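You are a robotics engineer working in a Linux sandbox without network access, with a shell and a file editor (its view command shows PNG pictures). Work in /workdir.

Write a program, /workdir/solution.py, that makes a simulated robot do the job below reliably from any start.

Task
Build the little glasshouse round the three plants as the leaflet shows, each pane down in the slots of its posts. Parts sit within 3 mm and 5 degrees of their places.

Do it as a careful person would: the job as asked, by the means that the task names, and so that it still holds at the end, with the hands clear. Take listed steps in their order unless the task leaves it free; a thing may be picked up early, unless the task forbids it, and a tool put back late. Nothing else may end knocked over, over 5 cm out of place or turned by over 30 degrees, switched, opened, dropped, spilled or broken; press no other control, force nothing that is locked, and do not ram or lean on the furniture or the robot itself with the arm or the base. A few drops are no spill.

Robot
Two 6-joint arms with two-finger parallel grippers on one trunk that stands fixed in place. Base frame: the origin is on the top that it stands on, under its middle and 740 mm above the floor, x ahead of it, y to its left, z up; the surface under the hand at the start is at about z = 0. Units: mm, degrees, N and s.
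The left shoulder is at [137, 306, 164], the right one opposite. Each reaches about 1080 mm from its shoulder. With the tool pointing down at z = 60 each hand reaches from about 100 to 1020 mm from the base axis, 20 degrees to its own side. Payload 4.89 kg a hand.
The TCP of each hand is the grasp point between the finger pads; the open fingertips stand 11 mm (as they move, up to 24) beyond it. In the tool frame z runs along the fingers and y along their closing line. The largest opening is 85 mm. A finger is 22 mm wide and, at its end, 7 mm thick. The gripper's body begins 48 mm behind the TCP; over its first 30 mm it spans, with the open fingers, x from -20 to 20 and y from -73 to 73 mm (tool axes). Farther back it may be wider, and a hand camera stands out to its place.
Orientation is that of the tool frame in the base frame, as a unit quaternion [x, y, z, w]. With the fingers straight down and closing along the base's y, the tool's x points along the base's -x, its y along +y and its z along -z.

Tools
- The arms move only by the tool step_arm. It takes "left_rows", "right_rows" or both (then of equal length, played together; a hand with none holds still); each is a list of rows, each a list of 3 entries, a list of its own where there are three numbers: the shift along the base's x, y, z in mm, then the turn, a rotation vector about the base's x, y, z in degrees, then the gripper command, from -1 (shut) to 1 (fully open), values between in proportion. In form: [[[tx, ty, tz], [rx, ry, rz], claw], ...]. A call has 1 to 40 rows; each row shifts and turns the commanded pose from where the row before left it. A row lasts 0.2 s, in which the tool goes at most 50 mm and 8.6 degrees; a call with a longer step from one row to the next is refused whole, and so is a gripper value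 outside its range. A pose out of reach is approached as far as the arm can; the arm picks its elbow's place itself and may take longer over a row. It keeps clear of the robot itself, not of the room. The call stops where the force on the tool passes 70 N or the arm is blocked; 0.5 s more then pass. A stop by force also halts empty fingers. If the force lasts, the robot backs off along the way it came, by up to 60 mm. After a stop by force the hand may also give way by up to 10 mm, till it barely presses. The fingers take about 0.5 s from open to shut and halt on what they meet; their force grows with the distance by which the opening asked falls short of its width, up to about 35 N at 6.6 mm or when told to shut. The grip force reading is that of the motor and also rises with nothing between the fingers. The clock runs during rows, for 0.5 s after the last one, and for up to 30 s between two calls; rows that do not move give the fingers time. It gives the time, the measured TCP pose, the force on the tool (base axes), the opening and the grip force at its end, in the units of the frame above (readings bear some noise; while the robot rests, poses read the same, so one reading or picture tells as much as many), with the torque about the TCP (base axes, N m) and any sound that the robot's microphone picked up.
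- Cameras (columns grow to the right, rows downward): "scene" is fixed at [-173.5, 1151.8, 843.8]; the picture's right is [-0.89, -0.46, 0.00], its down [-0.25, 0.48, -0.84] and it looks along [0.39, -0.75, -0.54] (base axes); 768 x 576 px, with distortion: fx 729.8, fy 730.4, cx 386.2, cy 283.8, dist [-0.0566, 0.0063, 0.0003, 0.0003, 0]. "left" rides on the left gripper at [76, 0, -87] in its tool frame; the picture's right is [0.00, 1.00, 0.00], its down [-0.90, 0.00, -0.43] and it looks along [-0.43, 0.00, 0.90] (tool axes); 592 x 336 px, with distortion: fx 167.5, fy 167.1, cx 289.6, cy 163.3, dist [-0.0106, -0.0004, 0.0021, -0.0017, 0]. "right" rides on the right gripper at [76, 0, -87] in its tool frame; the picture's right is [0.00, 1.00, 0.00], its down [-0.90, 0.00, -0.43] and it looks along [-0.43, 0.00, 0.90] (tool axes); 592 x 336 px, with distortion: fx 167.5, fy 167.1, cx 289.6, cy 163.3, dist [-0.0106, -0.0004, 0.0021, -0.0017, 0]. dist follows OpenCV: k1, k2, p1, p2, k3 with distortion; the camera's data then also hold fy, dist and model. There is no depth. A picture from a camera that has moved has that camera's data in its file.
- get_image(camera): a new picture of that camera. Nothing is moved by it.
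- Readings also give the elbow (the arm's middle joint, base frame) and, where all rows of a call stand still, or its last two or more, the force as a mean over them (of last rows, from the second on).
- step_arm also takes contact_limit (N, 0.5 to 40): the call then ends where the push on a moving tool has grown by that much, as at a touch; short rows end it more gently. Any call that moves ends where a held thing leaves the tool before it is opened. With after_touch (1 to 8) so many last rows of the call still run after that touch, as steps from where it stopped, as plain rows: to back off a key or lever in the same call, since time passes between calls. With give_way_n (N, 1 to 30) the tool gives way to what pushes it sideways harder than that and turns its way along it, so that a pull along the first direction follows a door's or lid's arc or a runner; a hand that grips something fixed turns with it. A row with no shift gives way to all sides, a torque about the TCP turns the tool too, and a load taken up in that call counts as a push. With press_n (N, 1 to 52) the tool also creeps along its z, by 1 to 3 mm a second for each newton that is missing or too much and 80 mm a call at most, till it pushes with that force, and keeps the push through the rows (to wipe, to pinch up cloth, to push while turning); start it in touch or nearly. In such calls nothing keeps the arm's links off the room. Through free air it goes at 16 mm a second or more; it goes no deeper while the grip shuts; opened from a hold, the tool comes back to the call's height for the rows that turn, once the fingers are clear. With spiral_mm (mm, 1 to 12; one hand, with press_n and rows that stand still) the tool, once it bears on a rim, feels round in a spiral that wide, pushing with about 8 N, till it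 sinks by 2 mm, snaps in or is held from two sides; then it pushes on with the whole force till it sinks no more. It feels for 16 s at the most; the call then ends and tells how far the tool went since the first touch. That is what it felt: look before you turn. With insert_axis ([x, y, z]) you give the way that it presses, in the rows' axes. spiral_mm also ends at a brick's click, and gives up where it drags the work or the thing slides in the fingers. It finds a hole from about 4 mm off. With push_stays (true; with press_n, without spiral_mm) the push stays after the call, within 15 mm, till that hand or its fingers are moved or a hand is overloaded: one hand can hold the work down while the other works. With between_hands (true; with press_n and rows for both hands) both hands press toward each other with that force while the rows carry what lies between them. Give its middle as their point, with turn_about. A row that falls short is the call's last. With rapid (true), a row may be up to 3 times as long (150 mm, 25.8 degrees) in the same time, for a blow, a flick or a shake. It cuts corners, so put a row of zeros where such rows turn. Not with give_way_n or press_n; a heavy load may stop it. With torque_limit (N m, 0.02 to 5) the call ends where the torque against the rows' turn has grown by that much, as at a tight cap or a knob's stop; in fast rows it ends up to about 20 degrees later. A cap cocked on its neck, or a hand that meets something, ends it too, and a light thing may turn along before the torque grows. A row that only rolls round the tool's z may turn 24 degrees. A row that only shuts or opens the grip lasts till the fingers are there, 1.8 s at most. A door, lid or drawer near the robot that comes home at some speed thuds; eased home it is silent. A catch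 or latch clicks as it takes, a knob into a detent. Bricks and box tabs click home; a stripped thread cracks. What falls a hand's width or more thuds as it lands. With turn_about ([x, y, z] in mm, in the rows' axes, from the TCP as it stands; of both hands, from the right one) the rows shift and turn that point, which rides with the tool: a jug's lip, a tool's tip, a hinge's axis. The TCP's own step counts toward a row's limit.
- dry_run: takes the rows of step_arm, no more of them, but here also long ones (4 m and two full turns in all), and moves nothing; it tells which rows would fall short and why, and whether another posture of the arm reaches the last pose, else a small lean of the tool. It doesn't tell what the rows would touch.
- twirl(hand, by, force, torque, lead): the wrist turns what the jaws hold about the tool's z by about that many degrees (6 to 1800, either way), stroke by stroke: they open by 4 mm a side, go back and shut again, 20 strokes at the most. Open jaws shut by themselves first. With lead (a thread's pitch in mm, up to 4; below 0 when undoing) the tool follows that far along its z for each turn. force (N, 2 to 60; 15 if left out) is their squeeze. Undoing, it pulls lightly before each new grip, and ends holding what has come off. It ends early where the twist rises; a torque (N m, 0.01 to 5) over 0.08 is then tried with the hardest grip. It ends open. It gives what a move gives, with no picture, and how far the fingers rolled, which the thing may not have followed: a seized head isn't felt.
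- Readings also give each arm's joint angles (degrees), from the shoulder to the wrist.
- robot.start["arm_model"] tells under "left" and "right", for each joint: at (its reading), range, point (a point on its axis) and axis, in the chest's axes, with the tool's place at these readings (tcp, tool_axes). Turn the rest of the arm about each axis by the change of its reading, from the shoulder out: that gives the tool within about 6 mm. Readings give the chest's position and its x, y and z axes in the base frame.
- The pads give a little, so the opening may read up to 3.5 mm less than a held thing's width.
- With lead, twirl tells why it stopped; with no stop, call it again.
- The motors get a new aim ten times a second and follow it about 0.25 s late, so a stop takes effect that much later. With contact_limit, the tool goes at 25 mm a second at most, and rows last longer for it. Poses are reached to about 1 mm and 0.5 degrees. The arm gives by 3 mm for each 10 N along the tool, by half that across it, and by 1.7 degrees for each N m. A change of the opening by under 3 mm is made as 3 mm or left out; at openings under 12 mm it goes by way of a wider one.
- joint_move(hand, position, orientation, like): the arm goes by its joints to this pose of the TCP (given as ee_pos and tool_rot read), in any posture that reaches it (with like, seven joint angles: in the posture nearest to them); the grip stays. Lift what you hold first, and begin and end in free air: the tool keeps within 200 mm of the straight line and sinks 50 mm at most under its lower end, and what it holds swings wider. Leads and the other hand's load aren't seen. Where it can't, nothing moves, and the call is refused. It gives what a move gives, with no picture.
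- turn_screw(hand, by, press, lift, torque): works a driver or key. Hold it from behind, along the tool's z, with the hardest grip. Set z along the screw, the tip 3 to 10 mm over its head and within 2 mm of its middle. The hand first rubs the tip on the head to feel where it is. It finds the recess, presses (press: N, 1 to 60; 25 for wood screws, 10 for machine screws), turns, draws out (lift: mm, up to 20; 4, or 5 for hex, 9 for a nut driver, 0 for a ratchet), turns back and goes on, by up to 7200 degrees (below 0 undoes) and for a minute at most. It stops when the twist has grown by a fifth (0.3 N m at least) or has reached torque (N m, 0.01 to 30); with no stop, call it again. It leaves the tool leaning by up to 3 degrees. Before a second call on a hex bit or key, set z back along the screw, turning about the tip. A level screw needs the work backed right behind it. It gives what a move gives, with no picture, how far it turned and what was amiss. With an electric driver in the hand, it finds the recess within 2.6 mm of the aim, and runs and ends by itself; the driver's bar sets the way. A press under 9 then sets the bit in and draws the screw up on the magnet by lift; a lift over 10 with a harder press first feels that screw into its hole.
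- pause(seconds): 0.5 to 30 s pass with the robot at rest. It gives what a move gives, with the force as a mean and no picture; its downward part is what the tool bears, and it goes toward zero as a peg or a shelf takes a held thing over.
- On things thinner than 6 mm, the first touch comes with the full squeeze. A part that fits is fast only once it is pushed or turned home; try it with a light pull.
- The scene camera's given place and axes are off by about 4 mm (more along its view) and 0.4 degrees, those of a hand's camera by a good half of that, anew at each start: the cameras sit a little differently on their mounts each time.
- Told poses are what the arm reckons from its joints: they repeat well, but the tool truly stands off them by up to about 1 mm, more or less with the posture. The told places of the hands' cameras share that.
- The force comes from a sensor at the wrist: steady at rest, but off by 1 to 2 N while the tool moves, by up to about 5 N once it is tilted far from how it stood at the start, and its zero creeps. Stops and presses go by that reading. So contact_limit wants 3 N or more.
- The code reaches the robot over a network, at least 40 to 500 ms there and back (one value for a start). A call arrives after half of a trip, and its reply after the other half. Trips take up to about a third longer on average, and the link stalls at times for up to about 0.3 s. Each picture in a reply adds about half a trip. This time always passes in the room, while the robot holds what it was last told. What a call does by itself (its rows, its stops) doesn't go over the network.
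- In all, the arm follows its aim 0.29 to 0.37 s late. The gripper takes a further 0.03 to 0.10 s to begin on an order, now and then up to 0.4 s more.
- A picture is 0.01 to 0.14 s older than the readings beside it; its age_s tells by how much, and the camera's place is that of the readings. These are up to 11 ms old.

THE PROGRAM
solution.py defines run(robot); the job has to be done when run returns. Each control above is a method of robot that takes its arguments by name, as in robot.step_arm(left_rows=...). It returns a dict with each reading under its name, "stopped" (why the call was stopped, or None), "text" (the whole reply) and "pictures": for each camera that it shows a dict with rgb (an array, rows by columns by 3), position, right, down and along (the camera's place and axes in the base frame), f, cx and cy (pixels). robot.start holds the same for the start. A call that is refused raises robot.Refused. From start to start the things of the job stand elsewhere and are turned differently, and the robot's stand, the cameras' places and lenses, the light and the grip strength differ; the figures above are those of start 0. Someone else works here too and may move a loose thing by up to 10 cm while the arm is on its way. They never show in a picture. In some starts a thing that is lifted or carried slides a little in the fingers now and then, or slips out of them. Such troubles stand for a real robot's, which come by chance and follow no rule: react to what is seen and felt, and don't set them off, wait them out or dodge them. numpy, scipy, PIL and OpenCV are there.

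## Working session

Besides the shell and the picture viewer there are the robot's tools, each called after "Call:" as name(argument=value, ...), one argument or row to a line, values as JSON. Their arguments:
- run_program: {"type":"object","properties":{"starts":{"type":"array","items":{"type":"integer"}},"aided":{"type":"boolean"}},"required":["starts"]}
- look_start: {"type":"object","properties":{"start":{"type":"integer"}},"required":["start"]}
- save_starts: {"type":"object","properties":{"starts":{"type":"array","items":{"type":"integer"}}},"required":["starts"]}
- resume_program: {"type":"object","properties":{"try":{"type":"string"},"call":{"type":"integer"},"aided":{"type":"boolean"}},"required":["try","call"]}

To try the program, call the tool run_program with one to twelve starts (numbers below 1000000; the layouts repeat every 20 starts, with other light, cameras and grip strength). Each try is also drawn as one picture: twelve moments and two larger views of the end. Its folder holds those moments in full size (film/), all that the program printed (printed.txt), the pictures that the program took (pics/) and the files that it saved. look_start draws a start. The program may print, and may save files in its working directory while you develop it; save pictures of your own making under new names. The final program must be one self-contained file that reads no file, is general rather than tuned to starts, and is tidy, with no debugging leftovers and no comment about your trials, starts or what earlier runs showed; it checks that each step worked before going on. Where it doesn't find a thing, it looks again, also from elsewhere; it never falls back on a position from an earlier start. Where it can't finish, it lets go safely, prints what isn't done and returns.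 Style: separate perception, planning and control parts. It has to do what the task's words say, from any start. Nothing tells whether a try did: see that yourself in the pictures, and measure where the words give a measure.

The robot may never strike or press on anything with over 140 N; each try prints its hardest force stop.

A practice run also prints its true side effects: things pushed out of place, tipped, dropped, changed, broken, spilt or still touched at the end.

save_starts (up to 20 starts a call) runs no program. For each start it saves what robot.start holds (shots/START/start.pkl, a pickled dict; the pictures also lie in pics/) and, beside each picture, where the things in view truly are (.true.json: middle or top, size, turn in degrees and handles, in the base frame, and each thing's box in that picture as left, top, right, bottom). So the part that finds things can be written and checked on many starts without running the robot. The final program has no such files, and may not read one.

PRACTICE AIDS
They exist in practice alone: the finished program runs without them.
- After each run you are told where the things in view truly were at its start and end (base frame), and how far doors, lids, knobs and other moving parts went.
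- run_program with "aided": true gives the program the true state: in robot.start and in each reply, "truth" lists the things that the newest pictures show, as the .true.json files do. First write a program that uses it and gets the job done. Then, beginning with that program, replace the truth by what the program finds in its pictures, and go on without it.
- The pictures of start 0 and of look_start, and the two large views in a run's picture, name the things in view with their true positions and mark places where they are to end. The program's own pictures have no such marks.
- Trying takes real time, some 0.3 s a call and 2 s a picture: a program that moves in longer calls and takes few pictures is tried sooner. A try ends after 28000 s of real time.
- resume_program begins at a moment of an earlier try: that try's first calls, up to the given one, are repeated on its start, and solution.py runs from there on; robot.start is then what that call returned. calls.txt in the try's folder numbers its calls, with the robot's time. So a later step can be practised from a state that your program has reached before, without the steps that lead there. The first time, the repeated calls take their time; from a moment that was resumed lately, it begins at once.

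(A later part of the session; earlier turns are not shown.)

View /workdir/tmp/m.png

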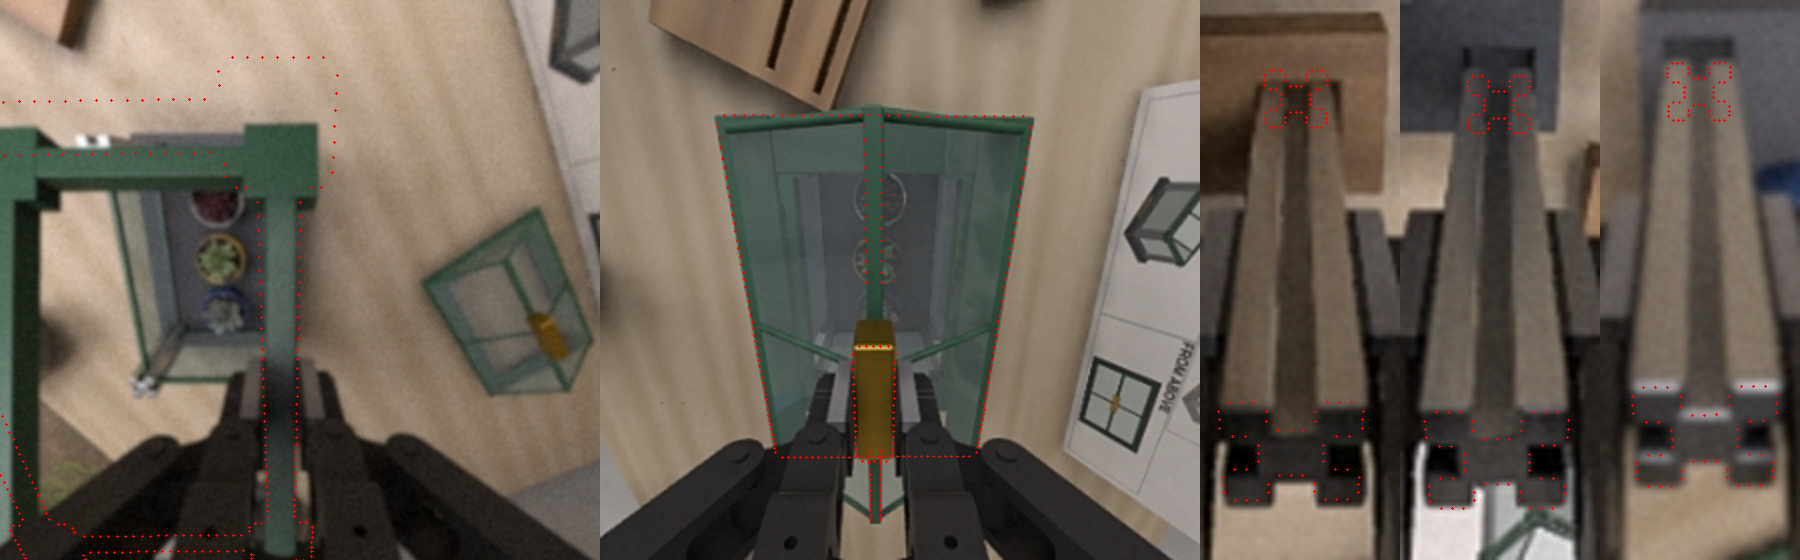

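```bash
cd /workdir && wc -l src/* dev/* && cat src/a_head.py src/b_shapes.py
```

```text
  111 src/a_head.py
  103 src/b_shapes.py
  280 src/c_percept.py
  215 src/d_plan.py
  115 src/e_control.py
  322 src/f_job.py
   39 dev/e1.py
   29 dev/e2.py
   36 dev/explib.py
   84 dev/hooks.py
  132 dev/p1.py
  170 dev/p2.py
   15 dev/stats.py
 1651 total
"""Builds the little glasshouse round its three plants.

The steps are those of the leaflet: pots, corner posts, long panes, short panes, eaves frame and
roof. Each part is found with a hand camera, measured again in the fingers, lowered into its
place by touch, and looked at once more before the next one is fetched.

Units are mm, degrees and N. A pose is a 4 x 4 matrix. A part's own frame has its origin under
its middle, with x along its length and z up. The hand's frame has its origin at the TCP, with
z up the wrist and y along the closing line, so that the camera rides on its -x side.
"""

import itertools
import math
from collections import Counter
from dataclasses import dataclass

import cv2
import numpy as np
from scipy.optimize import least_squares
from scipy.spatial.transform import Rotation

# ======================================================================================
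# Geometry
# ======================================================================================


def pose(x=0.0, y=0.0, z=0.0, yaw=0.0):
    return motion([x, y, z, 0, 0, yaw])


def motion(step):
    """The pose for a shift and a rotation vector, given as six numbers."""
    matrix = np.eye(4)
    matrix[:3, :3] = Rotation.from_rotvec(np.radians(step[3:])).as_matrix()
    matrix[:3, 3] = step[:3]
    return matrix


def difference(first, second):
    """The six numbers that lead from the first pose to the second, in the first one's axes."""
    step = np.linalg.inv(first) @ second
    return np.r_[step[:3, 3], np.degrees(Rotation.from_matrix(step[:3, :3]).as_rotvec())]


def apply(matrix, points):
    return np.asarray(points, float) @ matrix[:3, :3].T + matrix[:3, 3]


def yaw_of(matrix):
    return math.degrees(math.atan2(matrix[1, 0], matrix[0, 0]))


def at_height(matrix, z):
    return pose(z=z - matrix[2, 3]) @ matrix


def distance(first, second):
    """The level distance between two poses."""
    return float(np.linalg.norm(first[:2, 3] - second[:2, 3]))


def wrap(angle, period=360.0):
    return (angle + period / 2) % period - period / 2


def ramp(value, zero, one):
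    return np.clip((value - zero) / (one - zero), 0.0, 1.0)


def line(start, end, spacing=4.0):
    """Samples along an edge: each row holds a point and the edge's direction."""
    start, end = np.array(start, float), np.array(end, float)
    length = np.linalg.norm(end - start)
    count = max(2, round(length / spacing))
    points = start + np.outer((np.arange(count) + 1) / (count + 1), end - start)
    return np.hstack([points, np.tile((end - start) / length, (count, 1))])


def outline(corners, z, spacing=4.0):
    pairs = zip(corners, corners[1:] + corners[:1])
    return np.vstack([line((*a, z), (*b, z), spacing) for a, b in pairs])


def mirrored(quarter):
    """The corners of a doubly symmetric polygon, from those in its first quadrant."""
    half = quarter + [(-x, y) for x, y in reversed(quarter)]
    return half + [(-x, -y) for x, y in half]


def rectangle(half_x, half_y, z, spacing=4.0):
    return outline(mirrored([(half_x, half_y)]), z, spacing)


def circle(radius, z, count=32):
    angle = np.arange(count) * 2 * np.pi / count
    cos, sin, zero = np.cos(angle), np.sin(angle), np.zeros(count)
    return np.stack([radius * cos, radius * sin, zero + z, -sin, cos, zero], axis=1)


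def area(half_x, half_y, z, spacing=8.0):
    """Points that cover a level rectangle."""
    xs, ys = (np.linspace(-h, h, 1 + round(2 * h / spacing)) for h in (half_x, half_y))
    return np.array([(x, y, z) for x in xs for y in ys])


def repeated(samples, offsets):
    """Copies of points or edge samples at several level offsets."""
    padding = samples.shape[1] - 2
    return np.vstack([samples + np.pad(np.array(o, float), (0, padding)) for o in offsets])


# ======================================================================================
# What the things look like
# ======================================================================================


@dataclass(eq=False)
class Shape:
    """The look of a thing, in its own frame."""

    edges: np.ndarray  # samples of the edges that show from above
    patches: list  # (colour or "edge", weight, samples); a negative weight speaks against it
    period: float  # it looks the same after this turn; 0 if it is round
    foot: float = 0.0  # the height of its foot before the build
    edge_weight: float = 1.0  # how much the edges count beside the patches
    ink: tuple = None  # how the colour changes into the thing; its outlines run anticlockwise
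    depth: float = 0.0  # how far that colour reaches down its sides


GREEN_INK = (-1.3, 2.0, -0.7)
SOCKETS = [(-85, -55), (85, -55), (85, 55), (-85, 55)]
WELLS = [(-52, 0), (0, 0), (52, 0)]
NAMEPLATE = line((-30, -75, 12), (30, -75, 12))[:, :3]

PLINTH = Shape(
    edges=rectangle(105, 75, 24),
    patches=[("slate", 1.0, area(95, 65, 24, 12)), ("slate", -1.0, rectangle(122, 92, 24, 12))],
    period=180,
)

LEAFLET_LEAN = 0.505  # how far its face leans back for each mm of height
LEAFLET = Shape(
    edges=np.vstack([line((0, -210, 0), (0, 210, 0), 10)]),
    patches=[("pale", 0.5, repeated(area(0, 200, z), [(12 + LEAFLET_LEAN * z, 0)])) for z in (0, 60)]
    + [("pale", -0.5, repeated(area(0, 200, 0), [(-14, 0)]))]
    + [("pale", -0.5, repeated(area(10, 5, 0), [(16, -226), (16, 226)]))],
    period=360,
    edge_weight=0.5,
)


def pot_shape(own, ink):
    """A pot is told from the others by the colour of its wall, the white one by its plant."""
    wall, plant = np.vstack([circle(17, 12), circle(19, 28)]), area(8, 8, 52, 4)
    marks = [("maroon", 0.8, plant), ("yellow", 2.5, wall), ("blue", 3.0, wall)]
    patches = [(colour, weight * (1 if colour == own else -1), at) for colour, weight, at in marks]
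    return Shape(circle(20, 45), patches + [("dark", 0.5, circle(17, 45))], period=0, ink=ink)


WHITE_POT = pot_shape("maroon", ink=(-0.5, -0.5, -0.5))
YELLOW_POT = pot_shape("yellow", ink=(-0.7, -0.4, 0.9))
BLUE_POT = pot_shape("blue", ink=(1.0, 0.0, -1.2))

POST_TOP = mirrored([(4.4, 3.2), (9.4, 3.2), (9.4, 9.4), (3.2, 9.4), (3.2, 4.4)])
POST_CORNERS = repeated(area(1, 1, 126, 2), [(0, 0)] + mirrored([(6.3, 6.3)]))
POST = Shape(
    edges=outline(POST_TOP, 126, 2),
    patches=[("metal", 0.5, POST_CORNERS), ("metal", -0.5, rectangle(16, 16, 126))],
    period=90,
    foot=7,
)


def pane_shape(half_length):
    ends = [line((s * half_length, -s, 99), (s * half_length, s, 99), 0.25) for s in (-1, 1)]
    rail = np.vstack([rectangle(half_length, 2, 99), *ends])
    beyond = repeated(area(6, 0, 99, 2), [(-half_length - 12, 0), (half_length + 12, 0)])
    patches = [
        ("green", 1.0, area(half_length - 2, 0, 99, 3)),
        ("green", -0.7, repeated(area(half_length, 0, 99), [(0, -8), (0, 8)])),
        ("green", -1.2, beyond),
        ("edge", 0.6, rectangle(half_length + 1, 3, 16)),  # its slot in the rack
    ]
    return Shape(rail, patches, period=180, foot=6, edge_weight=0.5, ink=GREEN_INK, depth=5.5)


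LONG_PANE = pane_shape(79)
SHORT_PANE = pane_shape(49)

FRAME_OUTSIDE = [(91, 40.5), (99.5, 40.5), (99.5, 69.5), (70.5, 69.5), (70.5, 61)]
FRAME_INSIDE = [(79, 40.5), (70.5, 40.5), (70.5, 49)]
FRAME = Shape(
    edges=np.vstack([outline(mirrored(FRAME_OUTSIDE), 16), outline(mirrored(FRAME_INSIDE)[::-1], 16)]),
    patches=[
        ("green", 0.6, rectangle(85, 55, 16)),
        ("green", 0.4, repeated(area(8, 8, 16), SOCKETS)),
        ("green", -1.0, area(60, 32, 16)),
    ],
    period=180,
    edge_weight=0.5,
)

RIDGE = np.vstack([line((s * 36, y, 59), (s * 90, y, 59)) for s in (-1, 1) for y in (-2.5, 2.5)])
ROOF = Shape(
    edges=np.vstack([rectangle(95, 65, 10), RIDGE, rectangle(24.7, 6.8, 78, 3)]),
    patches=[("yellow", 1.0, area(20, 3, 78, 4)), ("green", 1.0, rectangle(92, 62, 10))],
    period=180,
)

POST_TOPS = repeated(outline(POST_TOP, 132, 2), SOCKETS)
PLINTH_WITH_POSTS = Shape(np.vstack([PLINTH.edges, POST_TOPS]), [], period=180)
PLINTH_WITH_FRAME = Shape(np.vstack([PLINTH.edges, FRAME.edges + (0, 0, 124, 0, 0, 0)]), [], period=180)
```

```bash
cd /workdir && cat src/c_percept.py
```

```text
# ======================================================================================
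# Perception
# ======================================================================================

WORK_AREA = ((70, 680), (-540, 540))  # the part of the table within the arms' reach
CAMERA_IN_HAND = (-76, 0, 87)
MOUNT_SPREAD = (3, 3, 3, 0.4, 0.4, 0.4)  # how far a camera may sit from its told pose
FINGERTIP_ROW = 180  # the gripper shows only below this row of a hand camera's picture


class Camera:
    """A hand camera, with what has been learnt about its mount and its colour cast."""

    def __init__(self):
        self.mount = np.zeros(6)  # correction of its told pose, in its own axes
        self.calibrated = False
        self.table_colours = []

    def table_colour(self):
        return np.median(self.table_colours, axis=0)


class View:
    """One picture of a hand camera."""

    def __init__(self, camera, picture, hand, gap):
        self.camera, self.picture, self.gap = camera, picture, gap
        self.position = apply(hand, CAMERA_IN_HAND)  # so that what is seen and the hand share a frame
        self.axes = np.array([picture[key] for key in ("right", "down", "along")], float)
        rgb = cv2.GaussianBlur(np.asarray(picture["rgb"], np.float32), (0, 0), 0.6)
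        self._note_table_colour(rgb)
        self.image = ((rgb + 2) / (camera.table_colour() + 2)).astype(np.float32)
        self.slopes = [cv2.Scharr(self.image, -1, *order) / 32 for order in ((1, 0), (0, 1))]
        self.colours = self._classify()
        self.open_view = self._mask_gripper()

    def _note_table_colour(self, rgb):
        pixels = self.project(area(230, 450, 0, 10) + (330, 0, 0))
        inside = (pixels >= 0).all(axis=1) & (pixels < (rgb.shape[1], FINGERTIP_ROW)).all(axis=1)
        seen = rgb[pixels[inside, 1].astype(int), pixels[inside, 0].astype(int)]
        if len(seen) > 50:
            ranked = seen[np.argsort(seen.sum(axis=1))]
            self.camera.table_colours.append(np.median(ranked[len(seen) // 2 :], axis=0))

    def _classify(self):
        """How well each pixel fits each colour, judged against the wood of the table."""
        red, green, blue = np.moveaxis(np.log(self.image), 2, 0)
        light, warm, tint = (red + green + blue) / 3, red - blue, green - (red + blue) / 2
        neutral = ramp(np.abs(tint + 0.03), 0.14, 0.07) * ramp(warm, -0.6, -0.45)
        return {
            "slate": neutral * ramp(warm, -0.12, -0.22) * ramp(light, -0.1, -0.3),
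            "pale": neutral * ramp(warm, -0.06, -0.14) * ramp(light, -0.6, -0.35),
            "metal": neutral * ramp(warm, -0.06, -0.18) * ramp(light, -0.9, -0.6),
            "green": ramp(tint - 0.5 * np.maximum(warm, 0), 0.04, 0.16),
            "yellow": ramp(warm, 0.3, 0.6) * ramp(tint, 0.06, 0.16),
            "brass": ramp(warm, 0.1, 0.4),
            "blue": ramp(warm, -0.36, -0.52) * ramp(tint, 0.06, 0.0),
            "maroon": ramp(tint, -0.08, -0.18) * ramp(light, -0.4, -0.7),
            "dark": ramp(light, -0.3, -0.8),
        }

    def _mask_gripper(self):
        """1 where the picture shows the room, 0 on the gripper and along the border."""
        mask = np.zeros(self.image.shape[:2], np.float32)
        mask[3:-3, 3:-3] = 1
        inner, top = 0.65 * self.gap, FINGERTIP_ROW
        finger = [(inner - 2, top), (inner + 22, top), (inner + 42, 224), (inner + 85, 226)]
        finger += [(250, 336), (0, 336), (0, 268), (inner - 2, 268)]
        middle = self.picture["cx"] + 1.3 * self.camera.mount[0]
        for side in (-1, 1):
            cv2.fillPoly(mask, [np.int32([(middle + side * u, v) for u, v in finger])], 0)
        return mask

    def project(self, points, mount=None):
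        """The pixels of points in the base frame; points behind the camera land far outside."""
        mount = self.camera.mount if mount is None else mount
        local = apply(motion(mount), (points - self.position) @ self.axes.T)
        depth = np.maximum(local[..., 2], 1e-3)
        x, y = (np.clip(local[..., axis] / depth, -3, 3) for axis in (0, 1))
        k1, k2, p1, p2, k3 = self.picture["dist"]
        r2 = x * x + y * y
        radial = 1 + r2 * (k1 + r2 * (k2 + r2 * k3))
        u = x * radial + 2 * p1 * x * y + p2 * (r2 + 2 * x * x)
        v = y * radial + p1 * (r2 + 2 * y * y) + 2 * p2 * x * y
        lens = self.picture
        return np.stack([lens["f"] * u + lens["cx"], lens["fy"] * v + lens["cy"]], axis=-1)

    def silhouette(self, shape, where):
        """A shape's edge samples, moved down to the lower edge of the sides that face the camera."""
        edges = shape.edges.copy()
        to_camera = apply(np.linalg.inv(where), self.position) - edges[:, :3]
        edges[np.cross(to_camera, edges[:, 3:])[:, 2] > 0, 2] -= shape.depth
        return edges

    def project_edges(self, edges, where):
        """The pixels and pixel normals of a thing's edge samples."""
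        pixels = self.project(apply(where, edges[:, :3]))
        along = self.project(apply(where, edges[:, :3] + edges[:, 3:])) - pixels
        along /= np.linalg.norm(along, axis=1, keepdims=True) + 1e-9
        return pixels, along[:, ::-1] * (1, -1)

    def contrast(self, pixels, normals, ink):
        """The change of colour per pixel along the normals: towards the ink's, or else any."""
        by_u, by_v = (sample(slope, pixels, cv2.INTER_CUBIC) for slope in self.slopes)
        change = by_u * normals[..., :1] + by_v * normals[..., 1:]
        return np.linalg.norm(change, axis=-1) if ink is None else change @ ink

    def nearest_edges(self, pixels, normals, ink, reach):
        """For each sample, the strongest edge within reach along its normal, and its contrast."""
        offsets = np.arange(-reach, reach + 0.1, 0.25)
        probes = pixels[:, None] + normals[:, None] * offsets[:, None]
        profile = self.contrast(probes, normals[:, None], ink)
        peak = profile.argmax(axis=1)
        inner = np.clip(peak, 1, len(offsets) - 2)
        before, top, after = (profile[np.arange(len(peak)), inner + k] for k in (-1, 0, 1))
        bend = np.minimum(before - 2 * top + after, -1e-6)
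        offset = offsets[inner] + 0.25 * np.clip(0.5 * (before - after) / bend, -1, 1)
        return pixels + normals * offset[:, None], top * (peak == inner)

    def shows(self, pixels):
        return sample(self.open_view, pixels) > 0.99

    def share(self, colour, points):
        """How much of the given points has this colour, or None if they are out of sight."""
        pixels = self.project(points)
        shown = self.shows(pixels)
        return float(sample(self.colours[colour], pixels)[shown].mean()) if shown.any() else None


def sample(image, pixels, interpolation=cv2.INTER_LINEAR):
    grid = np.float32(pixels if pixels.ndim == 3 else pixels[None])
    values = cv2.remap(image, grid, None, interpolation)
    return values if pixels.ndim == 3 else values[0]


def edge_field(image):
    """Two maps that tell the direction of the edges in an image, as its doubled angle."""
    by_x, by_y = (cv2.Scharr(image, -1, *order) / 32 for order in ((1, 0), (0, 1)))
    xx, yy, xy = ((a * b).sum(axis=2) for a, b in ((by_x, by_x), (by_y, by_y), (by_x, by_y)))
    scale = xx + yy + 0.04**2
    return {"cos": (yy - xx) / scale, "sin": -2 * xy / scale}


def level_maps(views, xs, ys, z, names):
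    """Maps of a level plane seen from above, as the mean over all views that show each spot."""
    points = np.stack([*np.meshgrid(xs, ys), np.full((len(ys), len(xs)), z)], axis=-1)
    sums, count = dict.fromkeys(names, 0), 0
    for view in views:
        pixels = view.project(points)
        shown = np.float32(view.shows(pixels))
        maps = edge_field(sample(view.image, pixels)) if "cos" in names else {}
        for name in names:
            layer = maps[name] if name in maps else sample(view.colours[name], pixels)
            sums[name] = sums[name] + layer * shown
        count = count + shown
    return {name: np.float32(total / np.maximum(count, 1)) for name, total in sums.items()}


def template(shape, yaw):
    """What speaks for a shape at this yaw, as (map name, height, level points, weights)."""
    terms = []
    for look, weight, points in [("edge", shape.edge_weight, shape.edges), *shape.patches]:
        weights = np.full(len(points), weight / len(points))
        if look == "edge":
            angle = 2 * (np.arctan2(points[:, 4], points[:, 3]) + math.radians(yaw))
            terms += [("cos", weights * np.cos(angle), points), ("sin", weights * np.sin(angle), points)]
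        else:
            terms.append((look, weights, points))
    for name, weights, points in terms:
        for z in np.unique(points[:, 2]):
            level = points[:, 2] == z
            yield name, z, apply(pose(yaw=yaw), points[level, :3])[:, :2], weights[level]


def search(shape, views, region, step, foot=None, yaws=None):
    """The best upright poses of a shape within a region, as (score, pose), best first."""
    foot = shape.foot if foot is None else foot
    wanted, radius = {}, 0
    for name, z, points, _ in template(shape, 0):
        wanted.setdefault(z, set()).add(name)
        radius = max(radius, np.linalg.norm(points, axis=1).max())
    if yaws is None:
        yaws = np.arange(0, shape.period or 1, math.degrees(min(1.5 * step / radius, 0.15)))
    margin = math.ceil(radius / step) + 1
    xs, ys = (low + step * np.arange(-margin, (high - low) / step + margin) for low, high in region)
    maps = {z: level_maps(views, xs, ys, foot + z, names) for z, names in wanted.items()}

    scores = []
    for yaw in yaws:
        score = 0
        for name, z, points, weights in template(shape, yaw):
            cells = np.round(points / step).astype(int) + margin
            kernel = np.zeros((2 * margin + 1, 2 * margin + 1), np.float32)
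            np.add.at(kernel, (cells[:, 1], cells[:, 0]), weights)
            score = score + cv2.matchTemplate(maps[z][name], kernel, cv2.TM_CCORR)
        scores.append(score)
    best, best_yaw = np.max(scores, axis=0), np.asarray(yaws)[np.argmax(scores, axis=0)]

    window = np.ones((2 * round(15 / step) + 1,) * 2, np.uint8)
    rows, columns = np.nonzero(best >= cv2.dilate(best, window))
    peaks = sorted(zip(rows, columns), key=lambda cell: -best[cell])[:12]
    return [
        (float(best[r, c]), pose(xs[c + margin], ys[r + margin], foot, best_yaw[r, c]))
        for r, c in peaks
    ]


def around(where, radius):
    return [(middle - radius, middle + radius) for middle in where[:2, 3]]


def fit(shape, views, guess, spread, mount_spread=(0,) * 6, reaches=(3, 2, 1.5), masked=True):
    """Refines a pose so that the edge samples lie on the edges in the pictures.

    The spreads say how far each of the six numbers of the pose, and of the camera's mount, may
    be off; a zero holds it. Returns the pose, the mount and the share of samples that agree.
    """
    scale = np.r_[spread, mount_spread].astype(float)
    free = scale > 0

    def unpack(values):
        steps = np.zeros(12)
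        steps[free] = values * scale[free]
        return guess @ motion(steps[:6]), views[0].camera.mount + steps[6:]

    def misses(values, matches):
        where, mount = unpack(values)
        return [
            ((view.project(apply(where, points), mount) - targets) * normals).sum(axis=1)
            for view, points, targets, normals, _ in matches
        ]

    def residuals(values, matches, weights):
        return np.r_[np.concatenate(misses(values, matches)) * weights, values]

    values = np.zeros(free.sum())
    for reach in reaches:
        where, mount = unpack(values)
        matches = []
        for view in views:
            edges = view.silhouette(shape, where)
            _, normals = view.project_edges(edges, where)
            pixels = view.project(apply(where, edges[:, :3]), mount)
            shown = view.shows(pixels) | (not masked)
            if shown.any():
                targets, contrast = view.nearest_edges(pixels[shown], normals[shown], shape.ink, reach)
                matches.append((view, edges[shown, :3], targets, normals[shown], contrast))
        if not matches:
            return guess, views[0].camera.mount, 0.0
        contrast = np.concatenate([match[-1] for match in matches])
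        for _ in range(3):
            miss = np.concatenate(misses(values, matches))
            weights = 1.5 * ramp(contrast, 0.01, 0.08) / np.sqrt(1 + (miss / (0.3 * reach)) ** 2)
            values = least_squares(residuals, values, args=(matches, weights), max_nfev=4).x
    agree = (np.abs(np.concatenate(misses(values, matches))) < 0.7) & (contrast > 0.02)
    return (*unpack(values), agree.sum() / max(len(agree), len(shape.edges) / 4))


def fit_at_any_height(shape, view, guess, spread, heights, **options):
    """The best of several fits that begin at different heights, as (pose, share that agrees)."""
    fits = [fit(shape, [view], guess @ pose(z=z), spread, **options) for z in heights]
    where, _, agree = max(fits, key=lambda result: result[2])
    return where, agree


def nameplate_side(views, plinth):
    """The plinth's pose with its nameplate towards -y, or None if the views leave that open."""
    options, shares = [plinth, plinth @ pose(yaw=180)], []
    for option in options:
        seen = []
        for view in views:
            to_camera = apply(np.linalg.inv(option), view.position) - NAMEPLATE.mean(axis=0)
            pixels_high = -16 * view.picture["f"] * to_camera[1] / (to_camera @ to_camera)
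            if pixels_high > 2:
                seen.append(view.share("brass", apply(option, NAMEPLATE)))
        seen = [share for share in seen if share is not None]
        shares.append(np.mean(seen) if seen else 0.45)
    return options[np.argmax(shares)] if abs(shares[0] - shares[1]) > 0.25 else None
```

```bash
cd /workdir && cat src/d_plan.py src/e_control.py
```

```text
# ======================================================================================
# Planning
# ======================================================================================

CRUISE_HEIGHT = 265  # of the TCP; whatever it holds then passes over everything else
TURNING_ZONE = ((280, -230), (480, 300))  # here a held part can swing clear of the robot
WRIST_RANGE = 163  # how far the hand may turn from the arm's heading
WIDE_OPEN = 85


@dataclass(eq=False)
class Part:
    """A kind of part, and how it is handled."""

    name: str
    shape: Shape
    top: np.ndarray  # points on its upper surface
    least_score: float  # that a search must give it from close by
    grips: list  # poses of the hand in the part's frame
    opening: float  # of the fingers, to reach round it and to let it go
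    width: float  # what the opening reads while it is held
    entry: float  # how deep it goes into its seat
    play: tuple  # how far it may shift and turn in the fingers, as far as the camera can tell
    closing: float = 0.0  # the opening that is asked for to hold it
    push: float = 8.0  # N


def pot(name, shape):
    handling = dict(opening=62, width=43, entry=18, play=(0, 0.5, 0, 0, 0, 0), closing=39, push=7)
    return Part(name, shape, area(20, 20, 65), 1.1, [pose(z=42)], **handling)


def pane(name, shape, half_length):
    handling = dict(opening=14, width=4, entry=108, play=(0, 1, 0, 0, 0, 1), push=6)
    return Part(name, shape, area(half_length, 2, 99), 0.5, [pose(z=90)], **handling)


POTS = [pot("white pot", WHITE_POT), pot("yellow pot", YELLOW_POT), pot("blue pot", BLUE_POT)]
CORNER_POST = Part(
    name="corner post",
    shape=POST,
    top=area(10, 10, 126),
    least_score=0.7,
    grips=[pose(z=101)],
    opening=40,
    width=20,
    entry=18,
    play=(0, 0.7, 5, 0, 0, 0.5),
    push=10,
)
LONG_WALL = pane("long pane", LONG_PANE, 79)
SHORT_WALL = pane("short pane", SHORT_PANE, 49)
EAVES_FRAME = Part(
    name="eaves frame",
    shape=FRAME,
    top=area(99, 69, 16),
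    least_score=0.7,
    grips=[pose(y=55, z=26.5), pose(y=-55, z=26.5)],
    opening=36,
    width=12,
    entry=8,
    play=(1, 1, 5, 5, 2, 1),
)
GABLED_ROOF = Part(
    name="roof",
    shape=ROOF,
    top=np.vstack([area(95, 65, 35), area(95, 30, 60), area(25, 7, 78)]),
    least_score=0.9,
    grips=[pose(z=84)],
    opening=40,
    width=14,
    entry=7,
    play=(1, 1, 5, 2, 2, 1),
)
PLINTH_TOP = area(105, 75, 24)
LEAFLET_FACE = np.vstack([area(0, 210, z) + (LEAFLET_LEAN * z, 0, 0) for z in range(0, 270, 15)])


@dataclass(eq=False)
class Step:
    """One step of the leaflet."""

    part: Part
    place: np.ndarray  # in the plinth's frame
    guide: Shape  # what shows where that place is, once the earlier steps are done


STEPS = [
    *[Step(part, pose(*well, 6), PLINTH) for part, well in zip(POTS, WELLS)],
    *[Step(CORNER_POST, pose(*socket, 6), PLINTH) for socket in SOCKETS],
    *[Step(LONG_WALL, pose(0, y, 24), PLINTH_WITH_POSTS) for y in (-55, 55)],
    *[Step(SHORT_WALL, pose(x, 0, 24, 90), PLINTH_WITH_POSTS) for x in (-85, 85)],
    Step(EAVES_FRAME, pose(z=124), PLINTH_WITH_POSTS),
    Step(GABLED_ROOF, pose(z=133), PLINTH_WITH_FRAME),
]


@dataclass(eq=False)
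class Item:
    """A part where it was last seen."""

    part: Part
    pose: np.ndarray

    def top(self):
        return apply(self.pose, self.part.top)


class Reach:
    """What the geometry of one arm allows."""

    WRIST_OFFSET, WRIST_BACK, WRIST_ABOVE = 133.3, 100, 242
    SHOULDER_HEIGHT, STRETCHED = 164, 805

    def __init__(self, side):
        self.side, self.base = side, np.array([60.0, 420.0 * side])

    def heading(self, where):
        """The hand's yaw at this spot when the wrist is in the middle of its range."""
        x, y = where[:2, 3] - self.base
        offset = math.asin(min(1.0, self.WRIST_OFFSET / math.hypot(x, y)))
        return math.degrees(math.atan2(y, x) + self.side * offset)

    def wrist_turn(self, hand):
        return wrap(yaw_of(hand) - self.heading(hand))

    def cruise(self, hand):
        """The upright hand at cruise height, or as high as the arm gets at this spot."""
        radius = np.linalg.norm(hand[:2, 3] - self.base)
        ahead = math.sqrt(max(0.0, radius**2 - self.WRIST_OFFSET**2)) - self.WRIST_BACK
        rise = math.sqrt(max(0.0, self.STRETCHED**2 - ahead**2))
        height = min(CRUISE_HEIGHT, self.SHOULDER_HEIGHT + rise - self.WRIST_ABOVE)
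        return pose(*hand[:2, 3], height, yaw_of(hand))

    def route(self, start, goal):
        """Poses that lead up from the start, across, and to cruise height above the goal."""
        turn = self.wrist_turn(goal) - self.wrist_turn(start)
        if distance(start, goal) < 130 and abs(turn) < 25:
            return [self.cruise(start), self.cruise(goal)]
        (leaving, first), (arriving, last) = self._way_out(start), self._way_out(goal)
        count = max(1, math.ceil(abs(last[2] - first[2]) / 60))
        turning = [pose(x, y, CRUISE_HEIGHT, yaw) for x, y, yaw in np.linspace(first, last, count + 1)]
        return leaving + turning + arriving[::-1]

    def _way_out(self, hand):
        """Poses on the way to the turning zone, and the x, y and unwrapped yaw on arrival."""
        spot = np.clip(hand[:2, 3], *TURNING_ZONE)
        heading = self.heading(pose(*spot))
        yaw = self.heading(hand) + self.wrist_turn(hand)
        first = np.r_[hand[:2, 3], yaw]
        last = np.r_[spot, np.clip(yaw, heading - WRIST_RANGE, heading + WRIST_RANGE)]
        x, y, yaw = first + (last - first) * 50 / max(50.0, distance(hand, pose(*spot)))
        return [self.cruise(hand), self.cruise(pose(x, y, 0, yaw))], last


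def clearance(hand, opening, obstacles):
    """The least distance between obstacle points and a hand that comes straight down."""
    boxes = [  # middle in x, half sizes in x and y, lower end
        (0, 11, opening / 2 + 14, -24),  # fingers
        (0, 20, opening / 2 + 31, 18),  # knuckles
        (0, 40, opening / 5 + 55, 45),  # body
        (-72, 33, 30, 65),  # camera
    ]
    x, y, z = apply(np.linalg.inv(hand), obstacles).T
    return min(
        np.max([np.abs(x - middle) - half_x, np.abs(y) - half_y, low - z], axis=0).min()
        for middle, half_x, half_y, low in boxes
    )


def equivalents(where, period):
    """The poses in which a part looks the same."""
    return [where @ pose(yaw=yaw) for yaw in np.arange(0, 360, period or 10)]


def ranked_poses(reach, options, grip, opening, obstacles):
    """The best few poses of a part for the hand's room and its wrist, as (merit, pose)."""
    ranked = []
    for option in options:
        turn = abs(reach.wrist_turn(option @ grip))
        room = clearance(option @ grip, opening, obstacles)
        if turn < WRIST_RANGE:
            ranked.append((min(room, 40) + 5 * min(room - 5, 0) - 0.03 * turn, option))
    return sorted(ranked, key=lambda entry: -entry[0])[:4]


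def transfers(reach, item, place, round_item, round_place):
    """Ways to take an item to its place, best first, as (its pose, grip, its pose in place)."""
    part, ways = item.part, []
    for grip in part.grips:
        sources = equivalents(item.pose, part.shape.period)
        targets = equivalents(place, part.shape.period or 180)
        pairs = itertools.product(
            ranked_poses(reach, sources, grip, part.opening, round_item),
            ranked_poses(reach, targets, grip, part.opening, round_place),
        )
        ways += [(a + b, source, grip, target) for (a, source), (b, target) in pairs]
    return [way[1:] for way in sorted(ways, key=lambda way: -way[0])]


def survey_poses(again):
    """Hand poses whose pictures together cover the work area; other ones for a second round."""
    spots = [(520, 330, 0), (330, 330, 15), (320, 60, 15), (300, -210, 15), (500, -210, 0), (520, 60, 0)]
    shift = (-25, -50, -30) if again else (0, 0, 0)
    return [motion(np.r_[np.add((x, y, 330), shift), 0, pitch, 0]) for x, y, pitch in spots]


def calibration_poses(reach, plinth):
    """For each side of the plinth, poses that look across it; the first shows its face too."""
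    sides = [plinth @ pose(z=175, yaw=yaw) for yaw in (0, 90, 180, 270)]
    offsets = [(30,), (-110, -80, 30)] * 2
    ordered = sorted(zip(sides, offsets), key=lambda entry: reach.wrist_turn(entry[0]))
    return [[side @ pose(x=x) for x in options] for side, options in ordered]


# ======================================================================================
# Control
# ======================================================================================

TOOL_TO_HAND = np.diag([-1.0, 1.0, -1.0])
PARKING_WAY = [(480, 60, 400, 0), (380, 70, 600, -30), (200, 150, 680, -40)]  # for the left arm


class Setback(Exception):
    """Something did not go as planned; the step may be tried again."""


class Arm:
    """One arm with its gripper and camera."""

    def __init__(self, robot, name):
        self.robot, self.name, self.reading = robot, name, robot.start
        self.reach = Reach(side=1 if name == "left" else -1)
        self.camera = Camera()
        self.opening = WIDE_OPEN

    @property
    def pose(self):
        matrix = pose(*self.reading[f"{self.name}_ee_pos"])
        tool = Rotation.from_quat(self.reading[f"{self.name}_tool_rot"])
        matrix[:3, :3] = tool.as_matrix() @ TOOL_TO_HAND
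        return matrix

    @property
    def gap(self):
        return self.reading[f"{self.name}_finger_gap"]

    def look(self):
        picture = self.robot.get_image(camera=self.name)["pictures"][self.name]
        return View(self.camera, picture, self.pose, self.gap)

    def _row(self, step=(0,) * 6):
        claw = min(1.0, self.opening / 42.6 - 1)
        return [[float(v) for v in step[:3]], [float(v) for v in step[3:]], claw]

    def _rows(self, poses, stride=40, turn=8):
        rows = []
        for start, goal in zip([self.pose, *poses], poses):
            shift = goal[:3, 3] - start[:3, 3]
            spin = Rotation.from_matrix(goal[:3, :3] @ start[:3, :3].T).as_rotvec(degrees=True)
            count = math.ceil(max(np.linalg.norm(shift) / stride, np.linalg.norm(spin) / turn))
            track = np.round(np.linspace(0, np.r_[shift, spin], count + 1), 1)
            rows += [self._row(step) for step in np.diff(track, axis=0) if step.any()]
        return rows

    def _play(self, rows, **options):
        """Plays rows; returns why they were stopped, or None."""
        for first in range(0, len(rows), 40):
            batch = {f"{self.name}_rows": rows[first : first + 40]}
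            self.reading = self.robot.step_arm(**batch, **options)
            if self.reading["stopped"]:
                return self.reading["stopped"]
        return None

    def can_follow(self, poses):
        if self.name == "right" and min(where[1, 3] for where in poses) < -260:
            return False  # its elbow would swing out to the wall
        rows = self._rows(poses, stride=200, turn=65)
        reply = self.robot.dry_run(**{f"{self.name}_rows": rows[:40] or [self._row()]})
        return not any("short" in key for key in reply)

    def move(self, *poses, stride=40):
        """Goes through free air."""
        stopped = self._play(self._rows(poses, stride) + [self._row()])
        if stopped:
            raise Setback(f"the {self.name} arm was stopped: {stopped}")
        if np.linalg.norm(difference(self.pose, poses[-1])[:3]) > 10:
            raise Setback(f"the {self.name} arm fell short of its goal")

    def travel(self, goal):
        """Goes by way of cruise height to above the goal."""
        self.move(*self.reach.route(self.pose, goal))

    def align(self, goal):
        """Takes out the last fraction of a millimetre."""
        for _ in range(4):
            error = np.abs(difference(self.pose, goal))
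            if (error < (0.35, 0.35, 0.8, 0.2, 0.2, 0.2)).all():
                return
            self._play(self._rows([goal]) or [self._row()])

    def lower(self, height, force, stride=2):
        """Goes straight down to a height; returns whether a touch stopped it before."""
        rows = self._rows([at_height(self.pose, height)], stride)
        return self._play(rows, contact_limit=force) is not None

    def press(self, force, **options):
        self._play([self._row()] * 5, press_n=force, **options)

    def set_opening(self, opening):
        if opening != self.opening:
            self.opening = opening
            self._play([self._row()])

    def holds(self, part):
        return abs(self.gap - part.width) < 2.2

    def _parking_way(self):
        side = self.reach.side
        return [pose(x, side * y, z, side * yaw) for x, y, z, yaw in PARKING_WAY]

    def park(self):
        """Folds the arm up high, out of the other one's way."""
        way = self._parking_way()
        self.move(*self.reach.route(self.pose, way[0])[:-2], *way)

    def unpark(self):
        self.move(*self._parking_way()[::-1])
```

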